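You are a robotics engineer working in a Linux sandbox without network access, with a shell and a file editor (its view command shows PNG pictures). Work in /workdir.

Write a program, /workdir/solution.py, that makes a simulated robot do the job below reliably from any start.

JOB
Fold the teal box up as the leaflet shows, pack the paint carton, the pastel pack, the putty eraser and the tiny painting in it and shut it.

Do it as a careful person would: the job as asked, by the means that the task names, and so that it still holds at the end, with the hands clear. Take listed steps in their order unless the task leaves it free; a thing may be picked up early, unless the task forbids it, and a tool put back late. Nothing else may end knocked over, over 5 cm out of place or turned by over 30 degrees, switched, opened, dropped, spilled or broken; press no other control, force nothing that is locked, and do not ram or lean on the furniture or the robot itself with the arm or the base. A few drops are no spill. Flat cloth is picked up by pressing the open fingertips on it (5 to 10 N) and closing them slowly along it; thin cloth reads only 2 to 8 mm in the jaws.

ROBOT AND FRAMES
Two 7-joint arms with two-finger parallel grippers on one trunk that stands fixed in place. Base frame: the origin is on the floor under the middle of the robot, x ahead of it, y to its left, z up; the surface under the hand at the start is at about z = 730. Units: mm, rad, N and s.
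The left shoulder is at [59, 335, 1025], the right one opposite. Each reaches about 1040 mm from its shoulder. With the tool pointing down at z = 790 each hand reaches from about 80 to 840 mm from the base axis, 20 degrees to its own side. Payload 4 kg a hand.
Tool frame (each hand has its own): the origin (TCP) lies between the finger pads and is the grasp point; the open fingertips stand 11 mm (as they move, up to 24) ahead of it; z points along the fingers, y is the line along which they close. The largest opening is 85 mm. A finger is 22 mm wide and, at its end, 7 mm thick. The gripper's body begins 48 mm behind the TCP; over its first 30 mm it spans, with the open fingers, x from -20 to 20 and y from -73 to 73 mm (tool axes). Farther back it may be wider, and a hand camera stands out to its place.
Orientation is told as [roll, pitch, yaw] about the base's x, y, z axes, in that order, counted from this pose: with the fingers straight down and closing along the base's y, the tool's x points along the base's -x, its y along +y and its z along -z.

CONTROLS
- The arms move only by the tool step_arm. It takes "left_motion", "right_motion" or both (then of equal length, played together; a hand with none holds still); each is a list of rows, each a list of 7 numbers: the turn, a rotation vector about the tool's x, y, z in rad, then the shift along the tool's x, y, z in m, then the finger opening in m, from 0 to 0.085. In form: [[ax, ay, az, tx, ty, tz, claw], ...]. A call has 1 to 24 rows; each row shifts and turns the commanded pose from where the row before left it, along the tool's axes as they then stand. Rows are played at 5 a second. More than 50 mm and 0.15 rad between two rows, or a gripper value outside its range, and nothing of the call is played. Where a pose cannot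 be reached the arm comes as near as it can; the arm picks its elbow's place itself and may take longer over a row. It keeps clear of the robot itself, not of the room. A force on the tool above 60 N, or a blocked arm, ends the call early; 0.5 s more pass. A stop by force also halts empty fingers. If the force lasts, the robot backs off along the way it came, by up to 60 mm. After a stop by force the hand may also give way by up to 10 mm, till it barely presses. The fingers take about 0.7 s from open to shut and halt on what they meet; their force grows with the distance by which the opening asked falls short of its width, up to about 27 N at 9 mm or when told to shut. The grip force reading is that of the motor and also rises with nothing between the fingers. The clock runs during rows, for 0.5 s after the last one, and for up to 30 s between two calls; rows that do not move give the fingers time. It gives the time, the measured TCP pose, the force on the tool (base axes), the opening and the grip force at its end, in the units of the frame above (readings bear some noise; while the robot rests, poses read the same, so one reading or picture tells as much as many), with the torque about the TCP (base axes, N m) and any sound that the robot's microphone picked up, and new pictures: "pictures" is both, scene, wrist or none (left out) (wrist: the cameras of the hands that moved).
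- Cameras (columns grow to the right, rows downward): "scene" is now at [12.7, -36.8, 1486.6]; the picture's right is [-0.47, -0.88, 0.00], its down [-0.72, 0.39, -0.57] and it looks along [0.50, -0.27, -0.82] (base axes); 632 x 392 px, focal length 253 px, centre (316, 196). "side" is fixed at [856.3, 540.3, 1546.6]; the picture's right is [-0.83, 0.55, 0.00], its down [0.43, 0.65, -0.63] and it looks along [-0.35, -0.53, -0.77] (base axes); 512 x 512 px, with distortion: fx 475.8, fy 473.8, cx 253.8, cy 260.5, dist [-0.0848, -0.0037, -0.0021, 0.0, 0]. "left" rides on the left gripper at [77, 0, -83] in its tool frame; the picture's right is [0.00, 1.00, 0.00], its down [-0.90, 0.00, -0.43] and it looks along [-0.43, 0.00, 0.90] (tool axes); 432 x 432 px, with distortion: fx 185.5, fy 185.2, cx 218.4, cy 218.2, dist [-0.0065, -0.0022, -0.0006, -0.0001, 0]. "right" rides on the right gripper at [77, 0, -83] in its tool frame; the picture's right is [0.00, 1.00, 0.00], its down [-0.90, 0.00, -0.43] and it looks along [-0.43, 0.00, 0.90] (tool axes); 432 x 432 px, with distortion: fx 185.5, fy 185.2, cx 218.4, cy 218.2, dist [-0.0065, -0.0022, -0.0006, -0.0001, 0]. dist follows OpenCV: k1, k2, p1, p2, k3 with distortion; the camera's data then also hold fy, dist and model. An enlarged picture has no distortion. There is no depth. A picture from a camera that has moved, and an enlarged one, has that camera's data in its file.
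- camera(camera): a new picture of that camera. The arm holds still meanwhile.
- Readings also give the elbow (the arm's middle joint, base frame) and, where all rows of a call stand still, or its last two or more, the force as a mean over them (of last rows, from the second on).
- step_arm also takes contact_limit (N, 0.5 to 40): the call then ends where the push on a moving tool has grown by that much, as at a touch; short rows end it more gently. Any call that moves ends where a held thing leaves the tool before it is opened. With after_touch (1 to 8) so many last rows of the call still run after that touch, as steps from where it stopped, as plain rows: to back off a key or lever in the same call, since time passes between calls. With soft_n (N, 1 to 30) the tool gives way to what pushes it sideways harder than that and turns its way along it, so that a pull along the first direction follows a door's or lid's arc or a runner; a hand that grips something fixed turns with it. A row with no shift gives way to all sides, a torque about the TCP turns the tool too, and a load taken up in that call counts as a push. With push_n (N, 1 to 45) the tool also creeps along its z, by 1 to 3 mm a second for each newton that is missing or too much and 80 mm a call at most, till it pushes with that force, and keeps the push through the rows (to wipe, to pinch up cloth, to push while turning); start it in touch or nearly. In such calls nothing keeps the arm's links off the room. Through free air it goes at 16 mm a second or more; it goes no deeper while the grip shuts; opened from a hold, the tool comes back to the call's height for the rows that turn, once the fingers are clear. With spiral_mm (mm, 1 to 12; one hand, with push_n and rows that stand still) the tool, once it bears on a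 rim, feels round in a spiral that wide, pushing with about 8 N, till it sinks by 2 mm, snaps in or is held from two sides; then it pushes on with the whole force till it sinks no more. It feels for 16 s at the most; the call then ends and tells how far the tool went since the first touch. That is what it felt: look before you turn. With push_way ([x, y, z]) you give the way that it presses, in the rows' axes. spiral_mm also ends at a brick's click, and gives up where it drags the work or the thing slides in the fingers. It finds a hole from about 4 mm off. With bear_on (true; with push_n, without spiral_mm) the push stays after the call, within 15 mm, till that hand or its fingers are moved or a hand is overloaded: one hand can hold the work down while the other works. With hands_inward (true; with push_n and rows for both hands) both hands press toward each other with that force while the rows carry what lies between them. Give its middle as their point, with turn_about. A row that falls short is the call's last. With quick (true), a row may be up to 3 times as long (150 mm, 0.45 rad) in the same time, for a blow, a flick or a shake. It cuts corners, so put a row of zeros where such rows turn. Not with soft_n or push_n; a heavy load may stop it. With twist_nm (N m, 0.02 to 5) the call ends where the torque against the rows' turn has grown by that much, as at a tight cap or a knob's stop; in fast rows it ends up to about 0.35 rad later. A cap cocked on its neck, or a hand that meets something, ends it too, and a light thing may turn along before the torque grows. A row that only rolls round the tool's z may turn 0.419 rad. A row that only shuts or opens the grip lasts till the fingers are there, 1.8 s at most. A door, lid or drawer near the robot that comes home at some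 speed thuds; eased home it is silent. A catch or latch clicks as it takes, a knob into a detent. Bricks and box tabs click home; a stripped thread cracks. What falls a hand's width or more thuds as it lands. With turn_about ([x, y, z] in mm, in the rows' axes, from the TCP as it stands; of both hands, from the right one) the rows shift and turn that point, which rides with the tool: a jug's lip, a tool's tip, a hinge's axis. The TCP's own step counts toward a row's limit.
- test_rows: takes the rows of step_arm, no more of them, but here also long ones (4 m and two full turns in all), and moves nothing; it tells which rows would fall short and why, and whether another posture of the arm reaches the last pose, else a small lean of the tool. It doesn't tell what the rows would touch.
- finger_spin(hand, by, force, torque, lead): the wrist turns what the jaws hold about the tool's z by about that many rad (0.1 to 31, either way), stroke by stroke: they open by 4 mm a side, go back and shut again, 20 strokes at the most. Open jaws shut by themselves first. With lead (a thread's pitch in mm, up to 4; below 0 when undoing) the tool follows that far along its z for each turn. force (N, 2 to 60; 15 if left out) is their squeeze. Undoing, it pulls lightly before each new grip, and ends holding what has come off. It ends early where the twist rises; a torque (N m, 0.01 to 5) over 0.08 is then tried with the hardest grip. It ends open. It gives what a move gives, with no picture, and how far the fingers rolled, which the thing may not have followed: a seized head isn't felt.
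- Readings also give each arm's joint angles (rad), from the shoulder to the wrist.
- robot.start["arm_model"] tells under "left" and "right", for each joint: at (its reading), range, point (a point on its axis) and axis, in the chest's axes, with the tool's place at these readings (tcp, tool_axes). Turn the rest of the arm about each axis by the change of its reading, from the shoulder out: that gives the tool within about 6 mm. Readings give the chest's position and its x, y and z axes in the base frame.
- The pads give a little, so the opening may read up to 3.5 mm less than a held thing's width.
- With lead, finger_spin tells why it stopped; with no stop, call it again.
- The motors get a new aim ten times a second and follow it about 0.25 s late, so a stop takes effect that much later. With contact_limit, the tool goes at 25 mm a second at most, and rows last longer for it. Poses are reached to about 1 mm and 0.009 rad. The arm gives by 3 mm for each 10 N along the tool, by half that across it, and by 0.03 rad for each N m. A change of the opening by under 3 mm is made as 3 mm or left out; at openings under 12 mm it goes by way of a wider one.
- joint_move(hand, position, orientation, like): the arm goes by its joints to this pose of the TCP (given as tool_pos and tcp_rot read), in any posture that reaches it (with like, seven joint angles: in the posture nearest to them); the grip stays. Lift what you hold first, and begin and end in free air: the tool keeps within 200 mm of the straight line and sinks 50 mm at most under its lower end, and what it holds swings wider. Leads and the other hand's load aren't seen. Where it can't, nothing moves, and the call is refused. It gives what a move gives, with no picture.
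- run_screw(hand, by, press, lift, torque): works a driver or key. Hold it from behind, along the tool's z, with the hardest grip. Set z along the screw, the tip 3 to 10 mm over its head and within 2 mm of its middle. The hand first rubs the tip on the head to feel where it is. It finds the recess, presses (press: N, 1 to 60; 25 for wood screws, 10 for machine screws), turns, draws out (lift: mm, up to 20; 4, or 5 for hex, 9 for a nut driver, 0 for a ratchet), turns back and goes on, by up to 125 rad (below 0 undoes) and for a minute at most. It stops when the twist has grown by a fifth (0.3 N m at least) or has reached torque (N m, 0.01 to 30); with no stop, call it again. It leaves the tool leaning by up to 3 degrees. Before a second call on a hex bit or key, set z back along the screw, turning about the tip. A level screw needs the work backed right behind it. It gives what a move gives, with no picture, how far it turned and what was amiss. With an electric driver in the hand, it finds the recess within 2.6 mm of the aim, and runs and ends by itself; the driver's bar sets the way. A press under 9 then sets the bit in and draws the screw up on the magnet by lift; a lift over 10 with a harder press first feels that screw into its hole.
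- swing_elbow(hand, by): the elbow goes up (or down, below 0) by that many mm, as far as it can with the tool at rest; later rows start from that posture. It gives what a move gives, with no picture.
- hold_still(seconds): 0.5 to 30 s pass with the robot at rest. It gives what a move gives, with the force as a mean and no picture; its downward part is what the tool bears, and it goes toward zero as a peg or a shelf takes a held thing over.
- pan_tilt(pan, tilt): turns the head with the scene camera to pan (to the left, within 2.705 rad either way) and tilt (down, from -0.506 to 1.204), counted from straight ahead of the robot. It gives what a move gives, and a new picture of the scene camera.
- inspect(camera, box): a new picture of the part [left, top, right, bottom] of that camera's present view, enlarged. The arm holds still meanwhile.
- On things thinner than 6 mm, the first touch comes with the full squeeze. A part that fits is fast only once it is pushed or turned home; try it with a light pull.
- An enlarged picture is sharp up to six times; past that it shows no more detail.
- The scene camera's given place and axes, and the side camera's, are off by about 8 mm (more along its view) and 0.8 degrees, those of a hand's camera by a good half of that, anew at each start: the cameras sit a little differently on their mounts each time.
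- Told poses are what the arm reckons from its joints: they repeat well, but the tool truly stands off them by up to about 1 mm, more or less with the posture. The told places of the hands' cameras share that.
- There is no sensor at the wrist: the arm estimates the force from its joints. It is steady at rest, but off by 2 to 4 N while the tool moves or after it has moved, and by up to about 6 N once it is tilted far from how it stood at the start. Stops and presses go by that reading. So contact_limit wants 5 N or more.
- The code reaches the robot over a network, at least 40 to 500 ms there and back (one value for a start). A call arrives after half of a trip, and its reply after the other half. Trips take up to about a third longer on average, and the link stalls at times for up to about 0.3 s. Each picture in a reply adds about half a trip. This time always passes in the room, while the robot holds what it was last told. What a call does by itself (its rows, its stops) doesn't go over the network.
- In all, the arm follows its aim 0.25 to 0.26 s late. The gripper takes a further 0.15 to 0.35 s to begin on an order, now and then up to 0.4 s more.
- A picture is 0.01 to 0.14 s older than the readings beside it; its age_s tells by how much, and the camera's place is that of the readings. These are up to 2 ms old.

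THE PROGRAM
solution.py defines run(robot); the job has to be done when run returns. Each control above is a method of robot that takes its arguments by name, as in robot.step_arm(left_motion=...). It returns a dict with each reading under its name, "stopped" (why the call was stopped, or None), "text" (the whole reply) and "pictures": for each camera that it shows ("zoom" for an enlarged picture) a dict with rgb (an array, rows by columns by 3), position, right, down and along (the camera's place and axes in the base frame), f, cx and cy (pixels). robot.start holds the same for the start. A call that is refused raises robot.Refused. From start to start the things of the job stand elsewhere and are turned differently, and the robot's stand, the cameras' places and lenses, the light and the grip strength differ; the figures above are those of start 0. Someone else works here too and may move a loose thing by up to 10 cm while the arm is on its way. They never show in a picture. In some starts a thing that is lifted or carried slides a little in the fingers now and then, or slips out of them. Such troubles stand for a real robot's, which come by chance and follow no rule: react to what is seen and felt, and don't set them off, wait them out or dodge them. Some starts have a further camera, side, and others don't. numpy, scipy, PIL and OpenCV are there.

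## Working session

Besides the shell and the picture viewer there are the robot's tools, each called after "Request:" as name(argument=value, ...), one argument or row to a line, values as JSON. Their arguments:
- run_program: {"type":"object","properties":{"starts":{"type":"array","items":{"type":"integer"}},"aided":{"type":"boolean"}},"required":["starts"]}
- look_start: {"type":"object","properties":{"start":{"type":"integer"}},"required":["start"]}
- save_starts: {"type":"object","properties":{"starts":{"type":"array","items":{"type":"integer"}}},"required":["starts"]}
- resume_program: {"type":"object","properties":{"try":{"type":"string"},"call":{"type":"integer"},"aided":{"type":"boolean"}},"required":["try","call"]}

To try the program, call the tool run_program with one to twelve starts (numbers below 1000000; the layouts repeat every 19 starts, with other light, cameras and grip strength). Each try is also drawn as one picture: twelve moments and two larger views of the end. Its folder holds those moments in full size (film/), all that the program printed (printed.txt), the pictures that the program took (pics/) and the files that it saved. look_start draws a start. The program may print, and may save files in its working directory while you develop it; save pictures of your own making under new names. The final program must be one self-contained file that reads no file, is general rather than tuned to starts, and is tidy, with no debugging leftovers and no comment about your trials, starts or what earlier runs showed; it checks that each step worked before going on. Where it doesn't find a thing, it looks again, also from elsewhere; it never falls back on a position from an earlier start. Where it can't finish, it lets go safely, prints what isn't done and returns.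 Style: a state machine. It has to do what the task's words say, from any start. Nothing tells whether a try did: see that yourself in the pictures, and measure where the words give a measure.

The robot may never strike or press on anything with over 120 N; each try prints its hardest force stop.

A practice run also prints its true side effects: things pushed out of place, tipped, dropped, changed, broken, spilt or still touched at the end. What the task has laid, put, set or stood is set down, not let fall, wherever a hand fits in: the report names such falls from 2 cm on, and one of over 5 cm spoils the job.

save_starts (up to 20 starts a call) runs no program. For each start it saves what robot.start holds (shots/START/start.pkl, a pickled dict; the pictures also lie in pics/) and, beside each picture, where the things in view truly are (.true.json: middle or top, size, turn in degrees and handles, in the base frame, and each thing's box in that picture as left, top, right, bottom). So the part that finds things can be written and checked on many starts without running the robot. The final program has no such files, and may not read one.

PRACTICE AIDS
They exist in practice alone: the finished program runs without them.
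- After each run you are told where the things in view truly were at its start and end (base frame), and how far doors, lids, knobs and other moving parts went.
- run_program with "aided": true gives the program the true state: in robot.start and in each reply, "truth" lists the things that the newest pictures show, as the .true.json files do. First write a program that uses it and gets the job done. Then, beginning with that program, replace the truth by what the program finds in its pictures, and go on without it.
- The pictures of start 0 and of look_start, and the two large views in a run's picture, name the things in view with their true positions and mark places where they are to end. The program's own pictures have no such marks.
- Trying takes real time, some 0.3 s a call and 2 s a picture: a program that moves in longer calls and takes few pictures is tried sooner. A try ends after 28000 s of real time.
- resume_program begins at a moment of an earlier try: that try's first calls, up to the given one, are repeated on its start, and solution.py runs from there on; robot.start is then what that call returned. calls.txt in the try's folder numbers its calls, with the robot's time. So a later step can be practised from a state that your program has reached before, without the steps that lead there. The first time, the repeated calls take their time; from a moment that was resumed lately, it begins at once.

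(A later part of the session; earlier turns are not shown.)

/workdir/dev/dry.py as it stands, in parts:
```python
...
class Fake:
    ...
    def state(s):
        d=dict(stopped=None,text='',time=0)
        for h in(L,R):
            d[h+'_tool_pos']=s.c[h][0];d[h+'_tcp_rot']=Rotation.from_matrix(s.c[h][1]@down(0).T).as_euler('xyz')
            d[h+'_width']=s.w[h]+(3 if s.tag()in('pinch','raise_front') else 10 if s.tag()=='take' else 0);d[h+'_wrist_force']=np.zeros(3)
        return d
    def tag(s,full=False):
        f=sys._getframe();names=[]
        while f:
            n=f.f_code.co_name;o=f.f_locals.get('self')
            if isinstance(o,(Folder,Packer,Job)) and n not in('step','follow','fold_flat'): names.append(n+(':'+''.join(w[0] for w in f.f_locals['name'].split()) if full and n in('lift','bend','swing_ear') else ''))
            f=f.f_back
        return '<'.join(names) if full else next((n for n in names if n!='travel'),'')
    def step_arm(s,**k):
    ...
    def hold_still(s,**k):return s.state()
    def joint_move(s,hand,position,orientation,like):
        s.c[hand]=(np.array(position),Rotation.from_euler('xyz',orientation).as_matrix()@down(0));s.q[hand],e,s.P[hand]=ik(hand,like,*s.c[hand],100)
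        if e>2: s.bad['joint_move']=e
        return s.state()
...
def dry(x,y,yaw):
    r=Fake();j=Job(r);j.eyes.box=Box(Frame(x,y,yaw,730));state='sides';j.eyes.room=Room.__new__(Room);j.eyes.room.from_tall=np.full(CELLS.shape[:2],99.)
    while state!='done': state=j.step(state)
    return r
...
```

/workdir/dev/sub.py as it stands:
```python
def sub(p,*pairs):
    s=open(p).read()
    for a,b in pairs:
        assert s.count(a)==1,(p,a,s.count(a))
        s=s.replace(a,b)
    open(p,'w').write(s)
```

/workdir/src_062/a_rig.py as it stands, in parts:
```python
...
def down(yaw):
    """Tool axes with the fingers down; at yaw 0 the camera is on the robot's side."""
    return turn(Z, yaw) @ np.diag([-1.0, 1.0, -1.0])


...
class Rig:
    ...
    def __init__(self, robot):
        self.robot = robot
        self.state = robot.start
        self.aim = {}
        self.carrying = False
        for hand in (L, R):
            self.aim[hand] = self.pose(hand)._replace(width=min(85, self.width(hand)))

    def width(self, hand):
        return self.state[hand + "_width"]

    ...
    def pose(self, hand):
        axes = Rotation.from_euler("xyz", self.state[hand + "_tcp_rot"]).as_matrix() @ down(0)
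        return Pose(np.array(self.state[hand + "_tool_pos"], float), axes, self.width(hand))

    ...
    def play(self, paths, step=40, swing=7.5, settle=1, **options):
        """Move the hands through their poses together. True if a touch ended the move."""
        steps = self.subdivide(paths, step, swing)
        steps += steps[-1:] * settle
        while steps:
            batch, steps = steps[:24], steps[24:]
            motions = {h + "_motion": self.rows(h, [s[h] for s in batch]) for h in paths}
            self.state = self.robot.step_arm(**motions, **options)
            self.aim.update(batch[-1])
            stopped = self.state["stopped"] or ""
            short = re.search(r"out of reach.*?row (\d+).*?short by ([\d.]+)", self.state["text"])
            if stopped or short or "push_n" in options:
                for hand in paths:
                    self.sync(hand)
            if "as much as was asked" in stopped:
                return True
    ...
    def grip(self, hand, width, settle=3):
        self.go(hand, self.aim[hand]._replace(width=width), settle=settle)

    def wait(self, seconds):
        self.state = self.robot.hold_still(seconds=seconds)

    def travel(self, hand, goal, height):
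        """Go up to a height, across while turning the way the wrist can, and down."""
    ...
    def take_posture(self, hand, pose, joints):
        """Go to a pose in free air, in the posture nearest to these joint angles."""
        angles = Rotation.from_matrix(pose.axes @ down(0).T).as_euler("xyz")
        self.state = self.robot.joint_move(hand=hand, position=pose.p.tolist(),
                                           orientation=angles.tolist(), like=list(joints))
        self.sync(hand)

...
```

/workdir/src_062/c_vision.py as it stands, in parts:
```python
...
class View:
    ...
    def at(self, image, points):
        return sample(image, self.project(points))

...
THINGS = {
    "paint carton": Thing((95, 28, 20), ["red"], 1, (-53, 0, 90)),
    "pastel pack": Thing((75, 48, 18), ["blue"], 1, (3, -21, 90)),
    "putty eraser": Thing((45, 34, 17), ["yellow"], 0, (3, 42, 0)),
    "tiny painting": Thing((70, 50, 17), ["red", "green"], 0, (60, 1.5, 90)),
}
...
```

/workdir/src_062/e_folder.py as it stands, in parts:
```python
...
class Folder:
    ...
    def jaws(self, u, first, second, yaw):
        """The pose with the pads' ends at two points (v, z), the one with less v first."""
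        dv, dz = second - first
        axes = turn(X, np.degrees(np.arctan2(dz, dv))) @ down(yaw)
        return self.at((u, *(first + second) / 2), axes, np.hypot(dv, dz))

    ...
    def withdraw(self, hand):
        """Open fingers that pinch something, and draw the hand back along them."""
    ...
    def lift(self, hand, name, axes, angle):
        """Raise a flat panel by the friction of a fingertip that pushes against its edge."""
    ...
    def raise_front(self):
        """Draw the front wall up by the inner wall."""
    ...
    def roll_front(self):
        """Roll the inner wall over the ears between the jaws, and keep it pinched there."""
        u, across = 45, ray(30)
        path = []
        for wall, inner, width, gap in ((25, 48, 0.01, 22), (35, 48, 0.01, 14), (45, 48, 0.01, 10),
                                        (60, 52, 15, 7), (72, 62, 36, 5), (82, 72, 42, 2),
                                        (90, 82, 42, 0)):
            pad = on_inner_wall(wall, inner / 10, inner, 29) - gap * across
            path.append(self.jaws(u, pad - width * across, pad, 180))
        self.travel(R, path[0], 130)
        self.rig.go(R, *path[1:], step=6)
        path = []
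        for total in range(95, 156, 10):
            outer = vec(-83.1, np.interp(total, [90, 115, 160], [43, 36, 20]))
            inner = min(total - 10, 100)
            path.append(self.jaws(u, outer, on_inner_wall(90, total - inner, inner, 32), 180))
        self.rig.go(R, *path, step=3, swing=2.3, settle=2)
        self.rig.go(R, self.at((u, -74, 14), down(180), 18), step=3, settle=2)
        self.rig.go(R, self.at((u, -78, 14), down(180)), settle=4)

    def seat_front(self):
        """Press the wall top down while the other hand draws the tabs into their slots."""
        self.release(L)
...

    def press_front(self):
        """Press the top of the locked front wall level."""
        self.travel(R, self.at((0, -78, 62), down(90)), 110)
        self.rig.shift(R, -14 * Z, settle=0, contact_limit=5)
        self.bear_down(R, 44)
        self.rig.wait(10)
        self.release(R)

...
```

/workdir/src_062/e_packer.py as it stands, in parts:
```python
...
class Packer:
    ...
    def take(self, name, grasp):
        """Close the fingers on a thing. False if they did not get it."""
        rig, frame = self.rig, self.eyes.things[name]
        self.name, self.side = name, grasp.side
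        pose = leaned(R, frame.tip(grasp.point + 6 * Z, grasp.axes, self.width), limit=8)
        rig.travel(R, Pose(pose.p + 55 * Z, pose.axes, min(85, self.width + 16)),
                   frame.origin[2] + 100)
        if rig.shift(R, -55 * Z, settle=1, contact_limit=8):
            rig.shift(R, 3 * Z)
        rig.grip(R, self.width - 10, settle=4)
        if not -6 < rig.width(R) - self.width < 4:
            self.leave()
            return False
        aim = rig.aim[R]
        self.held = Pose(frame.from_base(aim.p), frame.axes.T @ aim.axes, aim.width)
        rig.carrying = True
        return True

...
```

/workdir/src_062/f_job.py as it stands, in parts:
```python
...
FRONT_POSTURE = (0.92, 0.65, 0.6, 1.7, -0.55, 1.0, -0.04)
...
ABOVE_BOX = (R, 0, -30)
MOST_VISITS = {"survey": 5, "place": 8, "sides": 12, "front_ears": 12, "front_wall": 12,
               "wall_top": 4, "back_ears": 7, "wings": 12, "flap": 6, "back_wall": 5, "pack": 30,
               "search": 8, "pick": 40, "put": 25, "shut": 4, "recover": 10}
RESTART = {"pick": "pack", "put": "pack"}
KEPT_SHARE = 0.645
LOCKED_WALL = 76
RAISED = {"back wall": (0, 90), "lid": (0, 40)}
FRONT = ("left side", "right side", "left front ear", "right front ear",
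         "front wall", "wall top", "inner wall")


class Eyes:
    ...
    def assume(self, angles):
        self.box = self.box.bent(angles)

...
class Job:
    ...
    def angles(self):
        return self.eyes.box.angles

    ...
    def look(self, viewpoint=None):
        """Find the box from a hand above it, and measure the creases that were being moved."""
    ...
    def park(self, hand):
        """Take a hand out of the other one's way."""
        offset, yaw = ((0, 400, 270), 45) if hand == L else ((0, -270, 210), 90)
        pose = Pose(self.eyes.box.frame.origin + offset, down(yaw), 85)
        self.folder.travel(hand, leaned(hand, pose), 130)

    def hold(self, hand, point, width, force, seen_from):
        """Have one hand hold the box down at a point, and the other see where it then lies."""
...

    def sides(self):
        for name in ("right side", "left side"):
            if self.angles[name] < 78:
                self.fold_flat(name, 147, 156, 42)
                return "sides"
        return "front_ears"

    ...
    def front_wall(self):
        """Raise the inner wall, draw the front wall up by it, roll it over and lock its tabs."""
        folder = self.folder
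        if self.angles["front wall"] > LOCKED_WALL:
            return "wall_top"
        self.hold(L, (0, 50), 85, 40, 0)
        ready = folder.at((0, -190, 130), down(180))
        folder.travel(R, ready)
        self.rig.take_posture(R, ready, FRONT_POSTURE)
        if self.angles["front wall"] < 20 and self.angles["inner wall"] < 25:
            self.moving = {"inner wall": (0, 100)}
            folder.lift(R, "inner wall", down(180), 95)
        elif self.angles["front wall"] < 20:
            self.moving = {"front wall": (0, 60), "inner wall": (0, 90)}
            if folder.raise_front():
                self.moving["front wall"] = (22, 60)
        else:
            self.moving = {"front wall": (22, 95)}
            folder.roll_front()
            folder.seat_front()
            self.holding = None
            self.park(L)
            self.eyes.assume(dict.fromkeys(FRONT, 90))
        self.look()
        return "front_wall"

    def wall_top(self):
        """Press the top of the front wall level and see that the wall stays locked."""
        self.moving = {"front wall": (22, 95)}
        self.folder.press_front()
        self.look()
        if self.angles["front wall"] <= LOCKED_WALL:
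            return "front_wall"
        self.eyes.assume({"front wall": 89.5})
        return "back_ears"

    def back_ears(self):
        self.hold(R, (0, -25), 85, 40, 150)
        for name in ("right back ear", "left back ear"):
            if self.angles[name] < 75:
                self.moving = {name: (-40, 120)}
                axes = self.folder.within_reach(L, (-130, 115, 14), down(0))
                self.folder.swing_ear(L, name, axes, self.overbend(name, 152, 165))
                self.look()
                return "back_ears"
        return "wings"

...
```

```bash
cd /workdir; grep -h -A2 'seat_front' runs/05[1-7]*/log.txt | grep -E 'FW (6|4)[0-9]/' -B2 | grep -oE '(FW|WT|IW)=[0-9]+|--' | tr '\n' ' '; echo; python3 - <<'EOF'
exec(open('dev/sub.py').read())
sub('src/c_vision.py',("(-53, 0, 90)","(-56, 1.5, 90)"),("(3, -21, 90)","(0, -18, 90)"),("(3, 42, 0)","(0, 44, 0)"),("(60, 1.5, 90)","(56, 1.5, 90)"))
sub('src/a_rig.py',
('''        self.carrying = False
        for hand''','''        self.carrying = False
        self.clicks = 0
        for hand'''),
('''    def width(self, hand):
''','''    def note(self, reply):
        self.state = reply
        self.clicks += "".join(re.findall("heard:.*", reply["text"])).count("click")

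    def width(self, hand):
'''),
("self.state = self.robot.step_arm(**motions, **options)","self.note(self.robot.step_arm(**motions, **options))"),
("self.state = self.robot.hold_still(seconds=seconds)","self.note(self.robot.hold_still(seconds=seconds))"),
('''self.state = self.robot.joint_move(hand=hand, position=pose.p.tolist(),
                                           orientation=angles.tolist(), like=list(joints))''',
'''self.note(self.robot.joint_move(hand=hand, position=pose.p.tolist(),
                                        orientation=angles.tolist(), like=list(joints)))'''))
sub('src/e_folder.py',
('''        """Roll the inner wall over the ears between the jaws, and keep it pinched there."""
''','''        """Roll the inner wall over the ears between the jaws. True if they shut on both walls."""
'''),
('''down(180)), settle=4)

    def seat_front''','''down(180)), settle=4)
        return self.rig.width(R) < 24

    def seat_front'''),
('''    def press_front(self):
        """Press the top of the locked front wall level."""
        self.travel(R, self.at((0, -78, 62), down(90)), 110)
''','''    def press_front(self, u):
        """Press the top of the locked front wall level."""
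        self.travel(R, self.at((u, -78, 62), down(90)), 110)
'''))
sub('src/e_packer.py',
('''        rig.grip(R, self.width - 10, settle=4)
        if not -6 < rig.width(R) - self.width < 4:
''','''        rig.grip(R, self.width - 18, settle=4)
        if not -11 < rig.width(R) - self.width < 4:
'''))
sub('src/f_job.py',
('''            self.moving = {"front wall": (22, 95)}
            folder.roll_front()
            folder.seat_front()
            self.holding = None
            self.park(L)
            self.eyes.assume(dict.fromkeys(FRONT, 90))
        self.look()
        return "front_wall"

    def wall_top(self):
        """Press the top of the front wall level and see that the wall stays locked."""
        self.moving = {"front wall": (22, 95)}
        self.folder.press_front()
        self.look()
        if self.angles["front wall"] <= LOCKED_WALL:
            return "front_wall"
        self.eyes.assume({"front wall": 89.5})
        return "back_ears"
''','''            self.moving = {"front wall": (22, 95)}
            self.eyes.assume(SPRUNG_FRONT)
            self.rig.clicks = 0
            if folder.roll_front():
                folder.seat_front()
                self.holding = None
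                self.park(L)
                return "tabs"
            folder.withdraw(R)
        self.look()
        return "front_wall"

    def front_locked(self):
        """See whether the front wall stands by itself."""
        self.eyes.assume(LOCKED_FRONT)
        self.moving = {"front wall": (22, 95)}
        self.look()
        locked = self.angles["front wall"] > UPRIGHT
        self.eyes.assume(LOCKED_FRONT if locked else SPRUNG_FRONT)
        return locked

    def tabs(self):
        """Press the wall top level, and over each tab too unless both were heard to click."""
        if not self.front_locked():
            return "front_wall"
        for u in (0,) if self.rig.clicks >= 2 else (-57, 57, 0):
            self.folder.press_front(u)
        return "back_ears" if self.front_locked() else "front_wall"
'''),
('''        if self.angles["front wall"] > LOCKED_WALL:
            return "wall_top"
''','''        if self.angles["front wall"] > UPRIGHT:
            return "tabs"
'''),
("LOCKED_WALL = 76\n","UPRIGHT = 76\n"),
('"wall_top": 4','"tabs": 5'),
('''FRONT = ("left side", "right side", "left front ear", "right front ear",
         "front wall", "wall top", "inner wall")
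''','''LOCKED_FRONT = dict.fromkeys(("left side", "right side", "left front ear", "right front ear",
                              "front wall", "wall top", "inner wall"), 89.5)
SPRUNG_FRONT = {"front wall": 52, "wall top": 30, "inner wall": 73}
'''),
('''    def sides(self):
''','''    def sides(self):
        if self.misplaced() and not any(self.angles.values()):
            return "place"
'''))
EOF
grep -n "def place" -A16 src/f_job.py | head -20
```

```text
FW=53 WT=52 IW=64 -- -- FW=53 WT=51 IW=65 
254:    def place(self):
255-        """Slide the blank to where there is room to fold it."""
256-        room, frame = self.eyes.room, self.eyes.box.frame
257-        goal = room.work_place(frame.origin[2])
258-        if np.linalg.norm(goal.origin - frame.origin) < 8 and abs(wrap(goal.yaw - frame.yaw)) < 2:
259-            return "sides"
260-        contacts, frames = room.best_hold(room.way(frame, goal))
261-        self.folder.slide(contacts, frames)
262-        self.eyes.box = self.eyes.box.placed(frames[-1])
263-        self.rig.travel(R, Pose(vec(470, -290, frame.origin[2] + 250), down(90), 85), 0)
264-        middle = frames[-1].to_base(BLANK_MIDDLE)
265-        self.rig.travel(L, leaned(L, Pose(middle + vec(0, 65, 300), down(90), 85)), 0)
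266-        return "place" if self.eyes.track(self.eyes.view(L)) else "survey"
267-
268-    def fold_flat(self, name, first, most, force):
269-        """Raise a side or a wing off the table or, if it is raised, bend it on."""
270-        panel, folder = PANELS[name], self.folder
```

```bash
cd /workdir; python3 - <<'EOF'
exec(open('dev/sub.py').read())
sub('src/f_job.py',('''        if self.misplaced() and not any(self.angles.values()):
            return "place"
''',''),('"wall top": 30, "inner wall": 73','"wall top": 40, "inner wall": 68'))
sub('dev/dry.py',("(3 if s.tag()in('pinch','raise_front')","(3 if s.tag()in('pinch','raise_front')"),("10 if s.tag()=='take'","18 if s.tag()=='take'"))
EOF
python3 dev/dry.py "[(480,120,0),(370,30,0),(550,70,0),(410,-20,0),(420,60,-10)]"; sed -n '/    def front_wall/,/    def back_ears/p' src/f_job.py; ./build.sh dev
```

```text
(480, 120, 0) el-222 
(370, 30, 0) el-266 
(550, 70, 0) el-233 
(410, -20, 0) el-279 
(420, 60, -10) el-245 
    def front_wall(self):
        """Raise the inner wall, draw the front wall up by it, roll it over and lock its tabs."""
        folder = self.folder
        if self.angles["front wall"] > UPRIGHT:
            return "tabs"
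        self.hold(L, (0, 50), 85, 40, 0)
        ready = folder.at((0, -190, 130), down(180))
        folder.travel(R, ready)
        self.rig.take_posture(R, ready, FRONT_POSTURE)
        if self.angles["front wall"] < 20 and self.angles["inner wall"] < 25:
            self.moving = {"inner wall": (0, 100)}
            folder.lift(R, "inner wall", down(180), 95)
        elif self.angles["front wall"] < 20:
            self.moving = {"front wall": (0, 60), "inner wall": (0, 90)}
            if folder.raise_front():
                self.moving["front wall"] = (22, 60)
        else:
            self.moving = {"front wall": (22, 95)}
            self.eyes.assume(SPRUNG_FRONT)
            self.rig.clicks = 0
            if folder.roll_front():
                folder.seat_front()
                self.holding = None
                self.park(L)
                return "tabs"
            folder.withdraw(R)
        self.look()
        return "front_wall"

    def front_locked(self):
        """See whether the front wall stands by itself."""
        self.eyes.assume(LOCKED_FRONT)
        self.moving = {"front wall": (22, 95)}
        self.look()
        locked = self.angles["front wall"] > UPRIGHT
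        self.eyes.assume(LOCKED_FRONT if locked else SPRUNG_FRONT)
        return locked

    def tabs(self):
        """Press the wall top level, and over each tab too unless both were heard to click."""
        if not self.front_locked():
            return "front_wall"
        for u in (0,) if self.rig.clicks >= 2 else (-57, 57, 0):
            self.folder.press_front(u)
        return "back_ears" if self.front_locked() else "front_wall"

    def back_ears(self):
```

```bash
cd /workdir; python3 - <<'EOF'
exec(open('dev/sub.py').read())
s=open('src/f_job.py').read()
a=s.index('    def front_wall(self)');b=s.index('    def front_locked')
s=s[:a]+'''    def face_front(self):
        """Hold the box with the left hand and bring the right one before it, elbow inward."""
        self.hold(L, (0, 50), 85, 40, 0)
        ready = self.folder.at((0, -190, 130), down(180))
        self.folder.travel(R, ready)
        self.rig.take_posture(R, ready, FRONT_POSTURE)

    def front_wall(self):
        """Raise the inner wall off the table, and draw the front wall up by it."""
        if self.angles["front wall"] >= 20:
            return "roll"
        self.face_front()
        if self.angles["inner wall"] < 25:
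            self.moving = {"inner wall": (0, 100)}
            self.folder.lift(R, "inner wall", down(180), 95)
        else:
            self.moving = {"front wall": (0, 60), "inner wall": (0, 90)}
            if self.folder.raise_front():
                self.moving["front wall"] = (22, 60)
        self.look()
        return "front_wall"

    def roll(self):
        """Roll the front wall over the ears and bring its tabs into their slots."""
        self.face_front()
        self.moving = {"front wall": (22, 95)}
        self.rig.clicks = 0
        if self.folder.roll_front():
            self.folder.seat_front()
            self.holding = None
            self.park(L)
        else:
            self.folder.withdraw(R)
        return "tabs"

'''+s[b:]
open('src/f_job.py','w').write(s)
sub('src/f_job.py',('''        if not self.front_locked():
            return "front_wall"
''','''        if not self.front_locked():
            return "roll"
'''),('if self.front_locked() else "front_wall"','if self.front_locked() else "roll"'),
('''"front_wall": 12,
               "tabs": 5, "back_ears": 7, "wings": 12, "flap": 6, "back_wall": 5, "pack": 30,
               "search": 8, "pick": 40, "put": 25, "shut": 4, "recover": 10}''','''"front_wall": 9,
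               "roll": 4, "tabs": 6, "back_ears": 7, "wings": 12, "flap": 6, "back_wall": 5,
               "pack": 30, "search": 8, "pick": 40, "put": 25, "shut": 4, "recover": 10}'''),
('RESTART = {"pick"','RESTART = {"roll": "tabs", "pick"'))
EOF
python3 dev/dry.py "[(480,120,0)]"; ./build.sh dev
```

```text
(480, 120, 0) el-222 
```

Request:
run_program(
  starts=[115,117,120,121,124],
  aided=true,
)

```text
start 115: the program ran to its end; ended at 1207 s after 452 calls; force stops 0; side effects: none; picture: runs/064_start115/film.png
truly, at the start (base frame, mm): teal box middle [501.0, 121.0, 731.0], turned 147.0 degrees; paint carton middle [511.0, -327.0, 740.0], turned 153.0 degrees; teal box inside top [500.0, 120.0, 733.0], turned 147.0 degrees; pastel pack middle [509.0, -236.0, 739.0], turned -37.0 degrees; putty eraser middle [564.0, -136.0, 738.0], turned 138.0 degrees; tiny painting middle [748.0, -311.0, 738.0], turned -100.0 degrees; teal box left side middle [607.0, 53.0, 731.0], turned to 0.0 degrees (shut 90.0, open 0.0); teal box front wall middle [559.0, 210.0, 731.0], turned to -0.0 degrees (shut 90.0, open 0.0); teal box back wall middle [444.0, 32.0, 731.0], turned to -0.0 degrees (shut 90.0, open 0.0); teal box wall top middle [573.0, 233.0, 731.0], turned to -0.0 degrees (shut 90.0, open 0.0); teal box left front ear middle [665.0, 144.0, 731.0], turned to -0.0 degrees (shut 90.0, open 0.0); teal box left back ear middle [550.0, -35.0, 731.0], turned to 0.0 degrees (shut 90.0, open 0.0); teal box inner wall middle [588.0, 256.0, 731.0], turned to -0.0 degrees (shut 90.0, open 0.0); teal box right side middle [396.0, 189.0, 731.0], turned to 0.0 degrees (shut 90.0, open 0.0); teal box right front ear middle [454.0, 280.0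, 731.0], turned to -0.0 degrees (shut 90.0, open 0.0); teal box left lid wing middle [485.0, -117.0, 731.0], turned to 0.0 degrees (shut 90.0, open 0.0)
truly, at the end (base frame, mm): teal box middle [457.0, 82.0, 731.0], turned -1.0 degrees; paint carton middle [400.0, 81.0, 743.0], turned 88.0 degrees; teal box inside top [457.0, 83.0, 733.0], turned -1.0 degrees; pastel pack middle [457.0, 60.0, 742.0], turned -90.0 degrees; putty eraser middle [457.0, 123.0, 741.0], turned 179.0 degrees; tiny painting middle [515.0, 80.0, 741.0], turned -91.0 degrees; teal box wall top middle [456.0, 3.0, 780.0], turned to 85.8 degrees (shut 90.0, open 0.0); teal box front wall middle [456.0, 0.0, 756.0], turned to 89.4 degrees (shut 90.0, open 0.0); teal box inner wall middle [456.0, 7.0, 756.0], turned to 93.4 degrees (shut 90.0, open 0.0); teal box lid flap middle [456.0, 11.0, 757.0], turned to 86.0 degrees (shut 90.0, open 0.0); teal box right front ear middle [529.0, 3.0, 756.0], turned to 89.6 degrees (shut 90.0, open 0.0); teal box left front ear middle [384.0, 4.0, 756.0], turned to 89.6 degrees (shut 90.0, open 0.0); teal box lid middle [457.0, 89.0, 778.0], turned to 93.6 degrees (shut 90.0, open 0.0); teal box right lid wing middle [553.0, 85.0, 760.0], turned to 93.2 degrees (shut 90.0, open 0.0); teal box right side middle [559.0, 81.0, 756.0], turned to 89.4 degrees (shut 90.0, open 0.0); teal box left lid wing middle [361.0, 87.0, 760.0], turned to 92.5 degrees (shut 90.0, open 0.0)
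truly, parts that move: teal box left side turns from 90 (shut) to 0 (open) degrees: 0 at the start, -0.2 to 146.6 on the way, 89.4 at the end; teal box front wall turns from 90 (shut) to 0 (open) degrees: -0 at the start, -0.1 to 90.6 on the way, 89.4 at the end; teal box back wall turns from 90 (shut) to 0 (open) degrees: -0 at the start, -1.1 to 90.6 on the way, 87.4 at the end; teal box wall top turns from 90 (shut) to 0 (open) degrees: -0 at the start, -0 to 89.6 on the way, 85.8 at the end; teal box left front ear turns from 90 (shut) to 0 (open) degrees: -0 at the start, -27.9 to 146.5 on the way, 89.6 at the end; teal box left back ear turns from 90 (shut) to 0 (open) degrees: 0 at the start, -27.9 to 148.1 on the way, 89.4 at the end; teal box inner wall turns from 90 (shut) to 0 (open) degrees: -0 at the start, -0 to 122.9 on the way, 93.4 at the end; teal box right side turns from 90 (shut) to 0 (open) degrees: 0 at the start, -0.2 to 143 on the way, 89.4 at the end
END done #452 t1207 LS=89 FW=89 BW=87 WT=86 LFE=90 LBE=89 IW=93 RS=89 RFE=90 LWg=93 FL=86 LID=94 RBE=89 RWg=93 | survey1 place3 sides5 front_ears3 front_wall3 roll1 tabs1 back_ears3 wings5 flap2 back_wall2 pack5 pick4 put4 shut1 | stops 0

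start 117: the program ran to its end; ended at 1263 s after 479 calls; force stops 0; side effects: none; picture: runs/064_start117/film.png
truly, at the start (base frame, mm): teal box middle [451.0, 8.0, 731.0], turned 24.0 degrees; paint carton middle [358.0, -314.0, 740.0], turned 36.0 degrees; teal box inside top [450.0, 9.0, 733.0], turned 24.0 degrees; pastel pack middle [459.0, -351.0, 739.0], turned -179.0 degrees; putty eraser middle [597.0, -218.0, 738.0], turned 115.0 degrees; tiny painting middle [627.0, -385.0, 738.0], turned -68.0 degrees; teal box left side middle [336.0, -44.0, 731.0], turned to 0.0 degrees (shut 90.0, open 0.0); teal box left back ear middle [293.0, 53.0, 731.0], turned to 0.0 degrees (shut 90.0, open 0.0); teal box back wall middle [408.0, 104.0, 731.0], turned to -0.0 degrees (shut 90.0, open 0.0); teal box left front ear middle [380.0, -142.0, 731.0], turned to -0.0 degrees (shut 90.0, open 0.0); teal box front wall middle [494.0, -89.0, 731.0], turned to -0.0 degrees (shut 90.0, open 0.0); teal box left lid wing middle [260.0, 152.0, 731.0], turned to 0.0 degrees (shut 90.0, open 0.0); teal box lid middle [367.0, 196.0, 731.0], turned to 0.0 degrees (shut 90.0, open 0.0); teal box wall top middle [505.0, -114.0, 731.0], turned to -0.0 degrees (shut 90.0, open 0.0); teal box right side middle [566.0, 59.0, 731.0], turned to 0.0 degrees (shut 90.0, open 0.0); teal box right back ear middle [522.0, 155.0, 731.0], turned to 0.0 degrees (shut 90.0, open 0.0)
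truly, at the end (base frame, mm): teal box middle [445.0, 58.0, 731.0], turned -2.0 degrees; paint carton middle [391.0, 61.0, 743.0], turned -92.0 degrees; teal box inside top [445.0, 60.0, 733.0], turned -2.0 degrees; pastel pack middle [448.0, 38.0, 742.0], turned 88.0 degrees; putty eraser middle [448.0, 101.0, 741.0], turned -1.0 degrees; tiny painting middle [503.0, 57.0, 741.0], turned -91.0 degrees; teal box wall top middle [443.0, -20.0, 780.0], turned to 86.2 degrees (shut 90.0, open 0.0); teal box front wall middle [443.0, -23.0, 756.0], turned to 89.4 degrees (shut 90.0, open 0.0); teal box inner wall middle [443.0, -16.0, 756.0], turned to 92.9 degrees (shut 90.0, open 0.0); teal box lid flap middle [443.0, -12.0, 758.0], turned to 86.2 degrees (shut 90.0, open 0.0); teal box right front ear middle [515.0, -22.0, 756.0], turned to 89.6 degrees (shut 90.0, open 0.0); teal box left front ear middle [370.0, -18.0, 756.0], turned to 89.6 degrees (shut 90.0, open 0.0); teal box lid middle [446.0, 66.0, 778.0], turned to 93.4 degrees (shut 90.0, open 0.0); teal box right lid wing middle [542.0, 60.0, 760.0], turned to 92.3 degrees (shut 90.0, open 0.0); teal box right side middle [547.0, 55.0, 756.0], turned to 89.3 degrees (shut 90.0, open 0.0); teal box left lid wing middle [350.0, 66.0, 760.0], turned to 93.9 degrees (shut 90.0, open 0.0)
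truly, parts that move: teal box left side turns from 90 (shut) to 0 (open) degrees: 0 at the start, 0 to 146.8 on the way, 89.4 at the end; teal box left back ear turns from 90 (shut) to 0 (open) degrees: 0 at the start, -28.4 to 147 on the way, 89.4 at the end; teal box back wall turns from 90 (shut) to 0 (open) degrees: -0 at the start, -0.7 to 90.5 on the way, 87.4 at the end; teal box left front ear turns from 90 (shut) to 0 (open) degrees: -0 at the start, -28.5 to 144.3 on the way, 89.6 at the end; teal box front wall turns from 90 (shut) to 0 (open) degrees: -0 at the start, -0.1 to 90.6 on the way, 89.4 at the end; teal box left lid wing turns from 90 (shut) to 0 (open) degrees: 0 at the start, 0 to 157.5 on the way, 93.9 at the end; teal box lid turns from 90 (shut) to 0 (open) degrees: 0 at the start, -0.5 to 93.4 on the way, 93.4 at the end; teal box wall top turns from 90 (shut) to 0 (open) degrees: -0 at the start, -0 to 89.9 on the way, 86.2 at the end
END done #479 t1263 LS=89 LBE=89 BW=87 LFE=90 FW=89 LWg=94 LID=93 WT=86 RS=89 RBE=89 RWg=92 IW=93 FL=86 RFE=90 | survey1 place3 sides7 front_ears3 front_wall3 roll1 tabs1 back_ears3 wings6 flap2 back_wall2 pack5 pick4 put4 shut1 | stops 0

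start 120: the program ran to its end; ended at 1070 s after 459 calls; force stops 0; side effects: none; picture: runs/064_start120/film.png
truly, at the start (base frame, mm): teal box middle [396.0, 131.0, 731.0], turned -35.0 degrees; paint carton middle [427.0, -140.0, 740.0], turned -109.0 degrees; teal box inside top [397.0, 132.0, 733.0], turned -35.0 degrees; pastel pack middle [340.0, -249.0, 739.0], turned 49.0 degrees; putty eraser middle [524.0, -224.0, 738.0], turned 142.0 degrees; tiny painting middle [444.0, -316.0, 738.0], turned -167.0 degrees; teal box right side middle [499.0, 59.0, 731.0], turned to 0.0 degrees (shut 90.0, open 0.0); teal box right front ear middle [437.0, -29.0, 731.0], turned to -0.0 degrees (shut 90.0, open 0.0); teal box front wall middle [335.0, 45.0, 731.0], turned to -0.0 degrees (shut 90.0, open 0.0); teal box wall top middle [319.0, 22.0, 731.0], turned to -0.0 degrees (shut 90.0, open 0.0); teal box right back ear middle [559.0, 145.0, 731.0], turned to 0.0 degrees (shut 90.0, open 0.0); teal box inner wall middle [304.0, 0.0, 731.0], turned to 0.0 degrees (shut 90.0, open 0.0); box leaflet middle [714.0, -2.0, 863.0], turned -99.0 degrees; teal box back wall middle [457.0, 218.0, 731.0], turned to -0.0 degrees (shut 90.0, open 0.0); teal box left side middle [293.0, 203.0, 731.0], turned to 0.0 degrees (shut 90.0, open 0.0); teal box left front ear middle [232.0, 116.0, 731.0], turned to -0.0 degrees (shut 90.0, open 0.0)
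truly, at the end (base frame, mm): teal box middle [410.0, 116.0, 731.0], turned -11.0 degrees; paint carton middle [356.0, 126.0, 743.0], turned -101.0 degrees; teal box inside top [410.0, 118.0, 733.0], turned -11.0 degrees; pastel pack middle [409.0, 97.0, 742.0], turned 79.0 degrees; putty eraser middle [421.0, 157.0, 741.0], turned 169.0 degrees; tiny painting middle [466.0, 107.0, 741.0], turned -101.0 degrees; teal box wall top middle [395.0, 39.0, 780.0], turned to 86.9 degrees (shut 90.0, open 0.0); teal box right front ear middle [466.0, 25.0, 756.0], turned to 89.6 degrees (shut 90.0, open 0.0); teal box front wall middle [394.0, 36.0, 756.0], turned to 89.4 degrees (shut 90.0, open 0.0); teal box inner wall middle [396.0, 43.0, 756.0], turned to 92.2 degrees (shut 90.0, open 0.0); teal box lid flap middle [396.0, 47.0, 757.0], turned to 86.7 degrees (shut 90.0, open 0.0); teal box left front ear middle [324.0, 53.0, 756.0], turned to 89.6 degrees (shut 90.0, open 0.0); teal box lid middle [411.0, 123.0, 778.0], turned to 93.1 degrees (shut 90.0, open 0.0); teal box right side middle [510.0, 97.0, 756.0], turned to 89.3 degrees (shut 90.0, open 0.0); teal box right lid wing middle [505.0, 102.0, 759.0], turned to 92.2 degrees (shut 90.0, open 0.0); box leaflet middle [714.0, -2.0, 863.0], turned -99.0 degrees
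truly, parts that move: teal box right side turns from 90 (shut) to 0 (open) degrees: 0 at the start, 0 to 142.1 on the way, 89.3 at the end; teal box right front ear turns from 90 (shut) to 0 (open) degrees: -0 at the start, -16.8 to 143.6 on the way, 89.6 at the end; teal box front wall turns from 90 (shut) to 0 (open) degrees: -0 at the start, -0.1 to 90.6 on the way, 89.4 at the end; teal box wall top turns from 90 (shut) to 0 (open) degrees: -0 at the start, -0 to 89.4 on the way, 86.9 at the end; teal box right back ear turns from 90 (shut) to 0 (open) degrees: 0 at the start, -16.8 to 147.2 on the way, 89.4 at the end; teal box inner wall turns from 90 (shut) to 0 (open) degrees: 0 at the start, 0 to 124.6 on the way, 92.2 at the end; teal box back wall turns from 90 (shut) to 0 (open) degrees: -0 at the start, -0.8 to 90.6 on the way, 88 at the end; teal box left side turns from 90 (shut) to 0 (open) degrees: 0 at the start, 0 to 146.5 on the way, 89.1 at the end
END done #459 t1070 RS=89 RFE=90 FW=89 WT=87 RBE=89 IW=92 BW=88 LS=89 LFE=90 LWg=94 FL=87 LID=93 LBE=89 RWg=92 | survey1 place2 sides6 front_ears3 front_wall3 roll1 tabs1 back_ears3 wings6 flap2 back_wall2 pack5 pick4 put4 shut1 | stops 0

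start 121: the program ran to its end; ended at 1089 s after 456 calls; force stops 0; side effects: none; picture: runs/064_start121/film.png
truly, at the start (base frame, mm): teal box middle [431.0, -78.0, 731.0], turned -1.0 degrees; paint carton middle [381.0, -495.0, 740.0], turned 119.0 degrees; teal box inside top [431.0, -77.0, 733.0], turned -1.0 degrees; pastel pack middle [453.0, -373.0, 739.0], turned -114.0 degrees; putty eraser middle [637.0, -299.0, 738.0], turned 6.0 degrees; tiny painting middle [626.0, -490.0, 738.0], turned -119.0 degrees; teal box back wall middle [432.0, 27.0, 731.0], turned to -0.0 degrees (shut 90.0, open 0.0); teal box left back ear middle [307.0, 29.0, 731.0], turned to 0.0 degrees (shut 90.0, open 0.0); teal box left side middle [305.0, -76.0, 731.0], turned to 0.0 degrees (shut 90.0, open 0.0); teal box lid middle [434.0, 128.0, 731.0], turned to 0.0 degrees (shut 90.0, open 0.0); teal box left lid wing middle [319.0, 133.0, 731.0], turned to 0.0 degrees (shut 90.0, open 0.0); teal box front wall middle [429.0, -184.0, 731.0], turned to -0.0 degrees (shut 90.0, open 0.0); teal box left front ear middle [304.0, -184.0, 731.0], turned to -0.0 degrees (shut 90.0, open 0.0); teal box right back ear middle [558.0, 25.0, 731.0], turned to 0.0 degrees (shut 90.0, open 0.0); teal box right side middle [556.0, -80.0, 731.0], turned to 0.0 degrees (shut 90.0, open 0.0); teal box wall top middle [429.0, -212.0, 731.0], turned to -0.0 degrees (shut 90.0, open 0.0)
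truly, at the end (base frame, mm): teal box middle [445.0, 49.0, 731.0], turned -3.0 degrees; paint carton middle [387.0, 51.0, 743.0], turned -93.0 degrees; teal box inside top [445.0, 51.0, 733.0], turned -3.0 degrees; pastel pack middle [446.0, 29.0, 742.0], turned -94.0 degrees; putty eraser middle [449.0, 91.0, 741.0], turned -3.0 degrees; tiny painting middle [503.0, 45.0, 741.0], turned -93.0 degrees; teal box wall top middle [441.0, -30.0, 780.0], turned to 86.8 degrees (shut 90.0, open 0.0); teal box front wall middle [441.0, -33.0, 756.0], turned to 89.4 degrees (shut 90.0, open 0.0); teal box inner wall middle [441.0, -26.0, 756.0], turned to 92.3 degrees (shut 90.0, open 0.0); teal box lid flap middle [441.0, -21.0, 759.0], turned to 86.6 degrees (shut 90.0, open 0.0); teal box right front ear middle [513.0, -33.0, 756.0], turned to 89.6 degrees (shut 90.0, open 0.0); teal box left front ear middle [368.0, -26.0, 756.0], turned to 89.6 degrees (shut 90.0, open 0.0); teal box lid middle [445.0, 56.0, 779.0], turned to 93.0 degrees (shut 90.0, open 0.0); teal box right lid wing middle [541.0, 48.0, 760.0], turned to 93.0 degrees (shut 90.0, open 0.0); teal box right side middle [547.0, 44.0, 756.0], turned to 89.3 degrees (shut 90.0, open 0.0); teal box left lid wing middle [348.0, 58.0, 760.0], turned to 90.6 degrees (shut 90.0, open 0.0)
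truly, parts that move: teal box back wall turns from 90 (shut) to 0 (open) degrees: -0 at the start, -0.9 to 90.6 on the way, 87.4 at the end; teal box left back ear turns from 90 (shut) to 0 (open) degrees: 0 at the start, -27.5 to 147.1 on the way, 89.4 at the end; teal box left side turns from 90 (shut) to 0 (open) degrees: 0 at the start, 0 to 145.9 on the way, 89.3 at the end; teal box lid turns from 90 (shut) to 0 (open) degrees: 0 at the start, -0.5 to 93 on the way, 93 at the end; teal box left lid wing turns from 90 (shut) to 0 (open) degrees: 0 at the start, 0 to 156.4 on the way, 90.6 at the end; teal box front wall turns from 90 (shut) to 0 (open) degrees: -0 at the start, -0.2 to 90.7 on the way, 89.4 at the end; teal box left front ear turns from 90 (shut) to 0 (open) degrees: -0 at the start, -27.5 to 146 on the way, 89.6 at the end; teal box right back ear turns from 90 (shut) to 0 (open) degrees: 0 at the start, -19.5 to 145.7 on the way, 89.4 at the end
END done #456 t1088 BW=87 LBE=89 LS=89 LID=93 LWg=91 FW=89 LFE=90 RBE=89 RS=89 WT=87 IW=92 RFE=90 FL=87 RWg=93 | survey1 place2 sides5 front_ears3 front_wall3 roll1 tabs1 back_ears3 wings6 flap2 back_wall2 pack5 pick4 put4 shut1 | stops 0

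start 124: the program ran to its end; ended at 1046 s after 460 calls; force stops 0; side effects: none; picture: runs/064_start124/film.png
truly, at the start (base frame, mm): teal box middle [485.0, -21.0, 731.0], turned 4.0 degrees; paint carton middle [447.0, -363.0, 740.0], turned 146.0 degrees; teal box inside top [485.0, -19.0, 733.0], turned 4.0 degrees; pastel pack middle [601.0, -255.0, 739.0], turned 96.0 degrees; putty eraser middle [328.0, -189.0, 738.0], turned -65.0 degrees; tiny painting middle [424.0, -265.0, 738.0], turned 17.0 degrees; teal box left back ear middle [353.0, 76.0, 731.0], turned to 0.0 degrees (shut 90.0, open 0.0); teal box left side middle [360.0, -29.0, 731.0], turned to 0.0 degrees (shut 90.0, open 0.0); teal box back wall middle [478.0, 85.0, 731.0], turned to -0.0 degrees (shut 90.0, open 0.0); teal box left lid wing middle [356.0, 181.0, 731.0], turned to 0.0 degrees (shut 90.0, open 0.0); teal box left front ear middle [367.0, -136.0, 731.0], turned to -0.0 degrees (shut 90.0, open 0.0); teal box lid middle [472.0, 185.0, 731.0], turned to 0.0 degrees (shut 90.0, open 0.0); teal box front wall middle [492.0, -126.0, 731.0], turned to -0.0 degrees (shut 90.0, open 0.0); teal box wall top middle [494.0, -153.0, 731.0], turned to -0.0 degrees (shut 90.0, open 0.0); teal box right back ear middle [603.0, 93.0, 731.0], turned to 0.0 degrees (shut 90.0, open 0.0); teal box right side middle [611.0, -12.0, 731.0], turned to 0.0 degrees (shut 90.0, open 0.0)
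truly, at the end (base frame, mm): teal box middle [450.0, 59.0, 731.0], turned -1.0 degrees; paint carton middle [394.0, 60.0, 743.0], turned 88.0 degrees; teal box inside top [450.0, 61.0, 733.0], turned -1.0 degrees; pastel pack middle [451.0, 39.0, 742.0], turned 89.0 degrees; putty eraser middle [451.0, 102.0, 741.0], turned 178.0 degrees; tiny painting middle [507.0, 60.0, 741.0], turned 89.0 degrees; teal box wall top middle [448.0, -19.0, 780.0], turned to 85.8 degrees (shut 90.0, open 0.0); teal box front wall middle [448.0, -23.0, 756.0], turned to 89.4 degrees (shut 90.0, open 0.0); teal box inner wall middle [448.0, -16.0, 756.0], turned to 93.5 degrees (shut 90.0, open 0.0); teal box lid flap middle [449.0, -11.0, 756.0], turned to 85.6 degrees (shut 90.0, open 0.0); teal box right front ear middle [521.0, -21.0, 756.0], turned to 89.6 degrees (shut 90.0, open 0.0); teal box left front ear middle [376.0, -18.0, 756.0], turned to 89.6 degrees (shut 90.0, open 0.0); teal box lid middle [450.0, 66.0, 778.0], turned to 93.9 degrees (shut 90.0, open 0.0); teal box right side middle [552.0, 57.0, 756.0], turned to 89.4 degrees (shut 90.0, open 0.0); teal box right lid wing middle [546.0, 62.0, 759.0], turned to 92.6 degrees (shut 90.0, open 0.0); teal box left lid wing middle [354.0, 66.0, 759.0], turned to 92.5 degrees (shut 90.0, open 0.0)
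truly, parts that move: teal box left back ear turns from 90 (shut) to 0 (open) degrees: 0 at the start, -27.9 to 146.4 on the way, 89.4 at the end; teal box left side turns from 90 (shut) to 0 (open) degrees: 0 at the start, 0 to 146.7 on the way, 89.4 at the end; teal box back wall turns from 90 (shut) to 0 (open) degrees: -0 at the start, -1 to 90.5 on the way, 87.5 at the end; teal box left lid wing turns from 90 (shut) to 0 (open) degrees: 0 at the start, 0 to 156.1 on the way, 92.5 at the end; teal box left front ear turns from 90 (shut) to 0 (open) degrees: -0 at the start, -27.9 to 146.7 on the way, 89.6 at the end; teal box lid turns from 90 (shut) to 0 (open) degrees: 0 at the start, -0.4 to 93.9 on the way, 93.9 at the end; teal box front wall turns from 90 (shut) to 0 (open) degrees: -0 at the start, -0.2 to 90.6 on the way, 89.4 at the end; teal box wall top turns from 90 (shut) to 0 (open) degrees: -0 at the start, -0 to 89.7 on the way, 85.8 at the end
END done #460 t1046 LBE=89 LS=89 BW=88 LWg=93 LFE=90 LID=94 FW=89 WT=86 RBE=89 RS=89 FL=86 IW=94 RFE=90 RWg=93 | survey1 place2 sides5 front_ears3 front_wall3 roll1 tabs1 back_ears3 wings5 flap3 back_wall2 pack5 pick4 put4 shut1 | stops 0
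```

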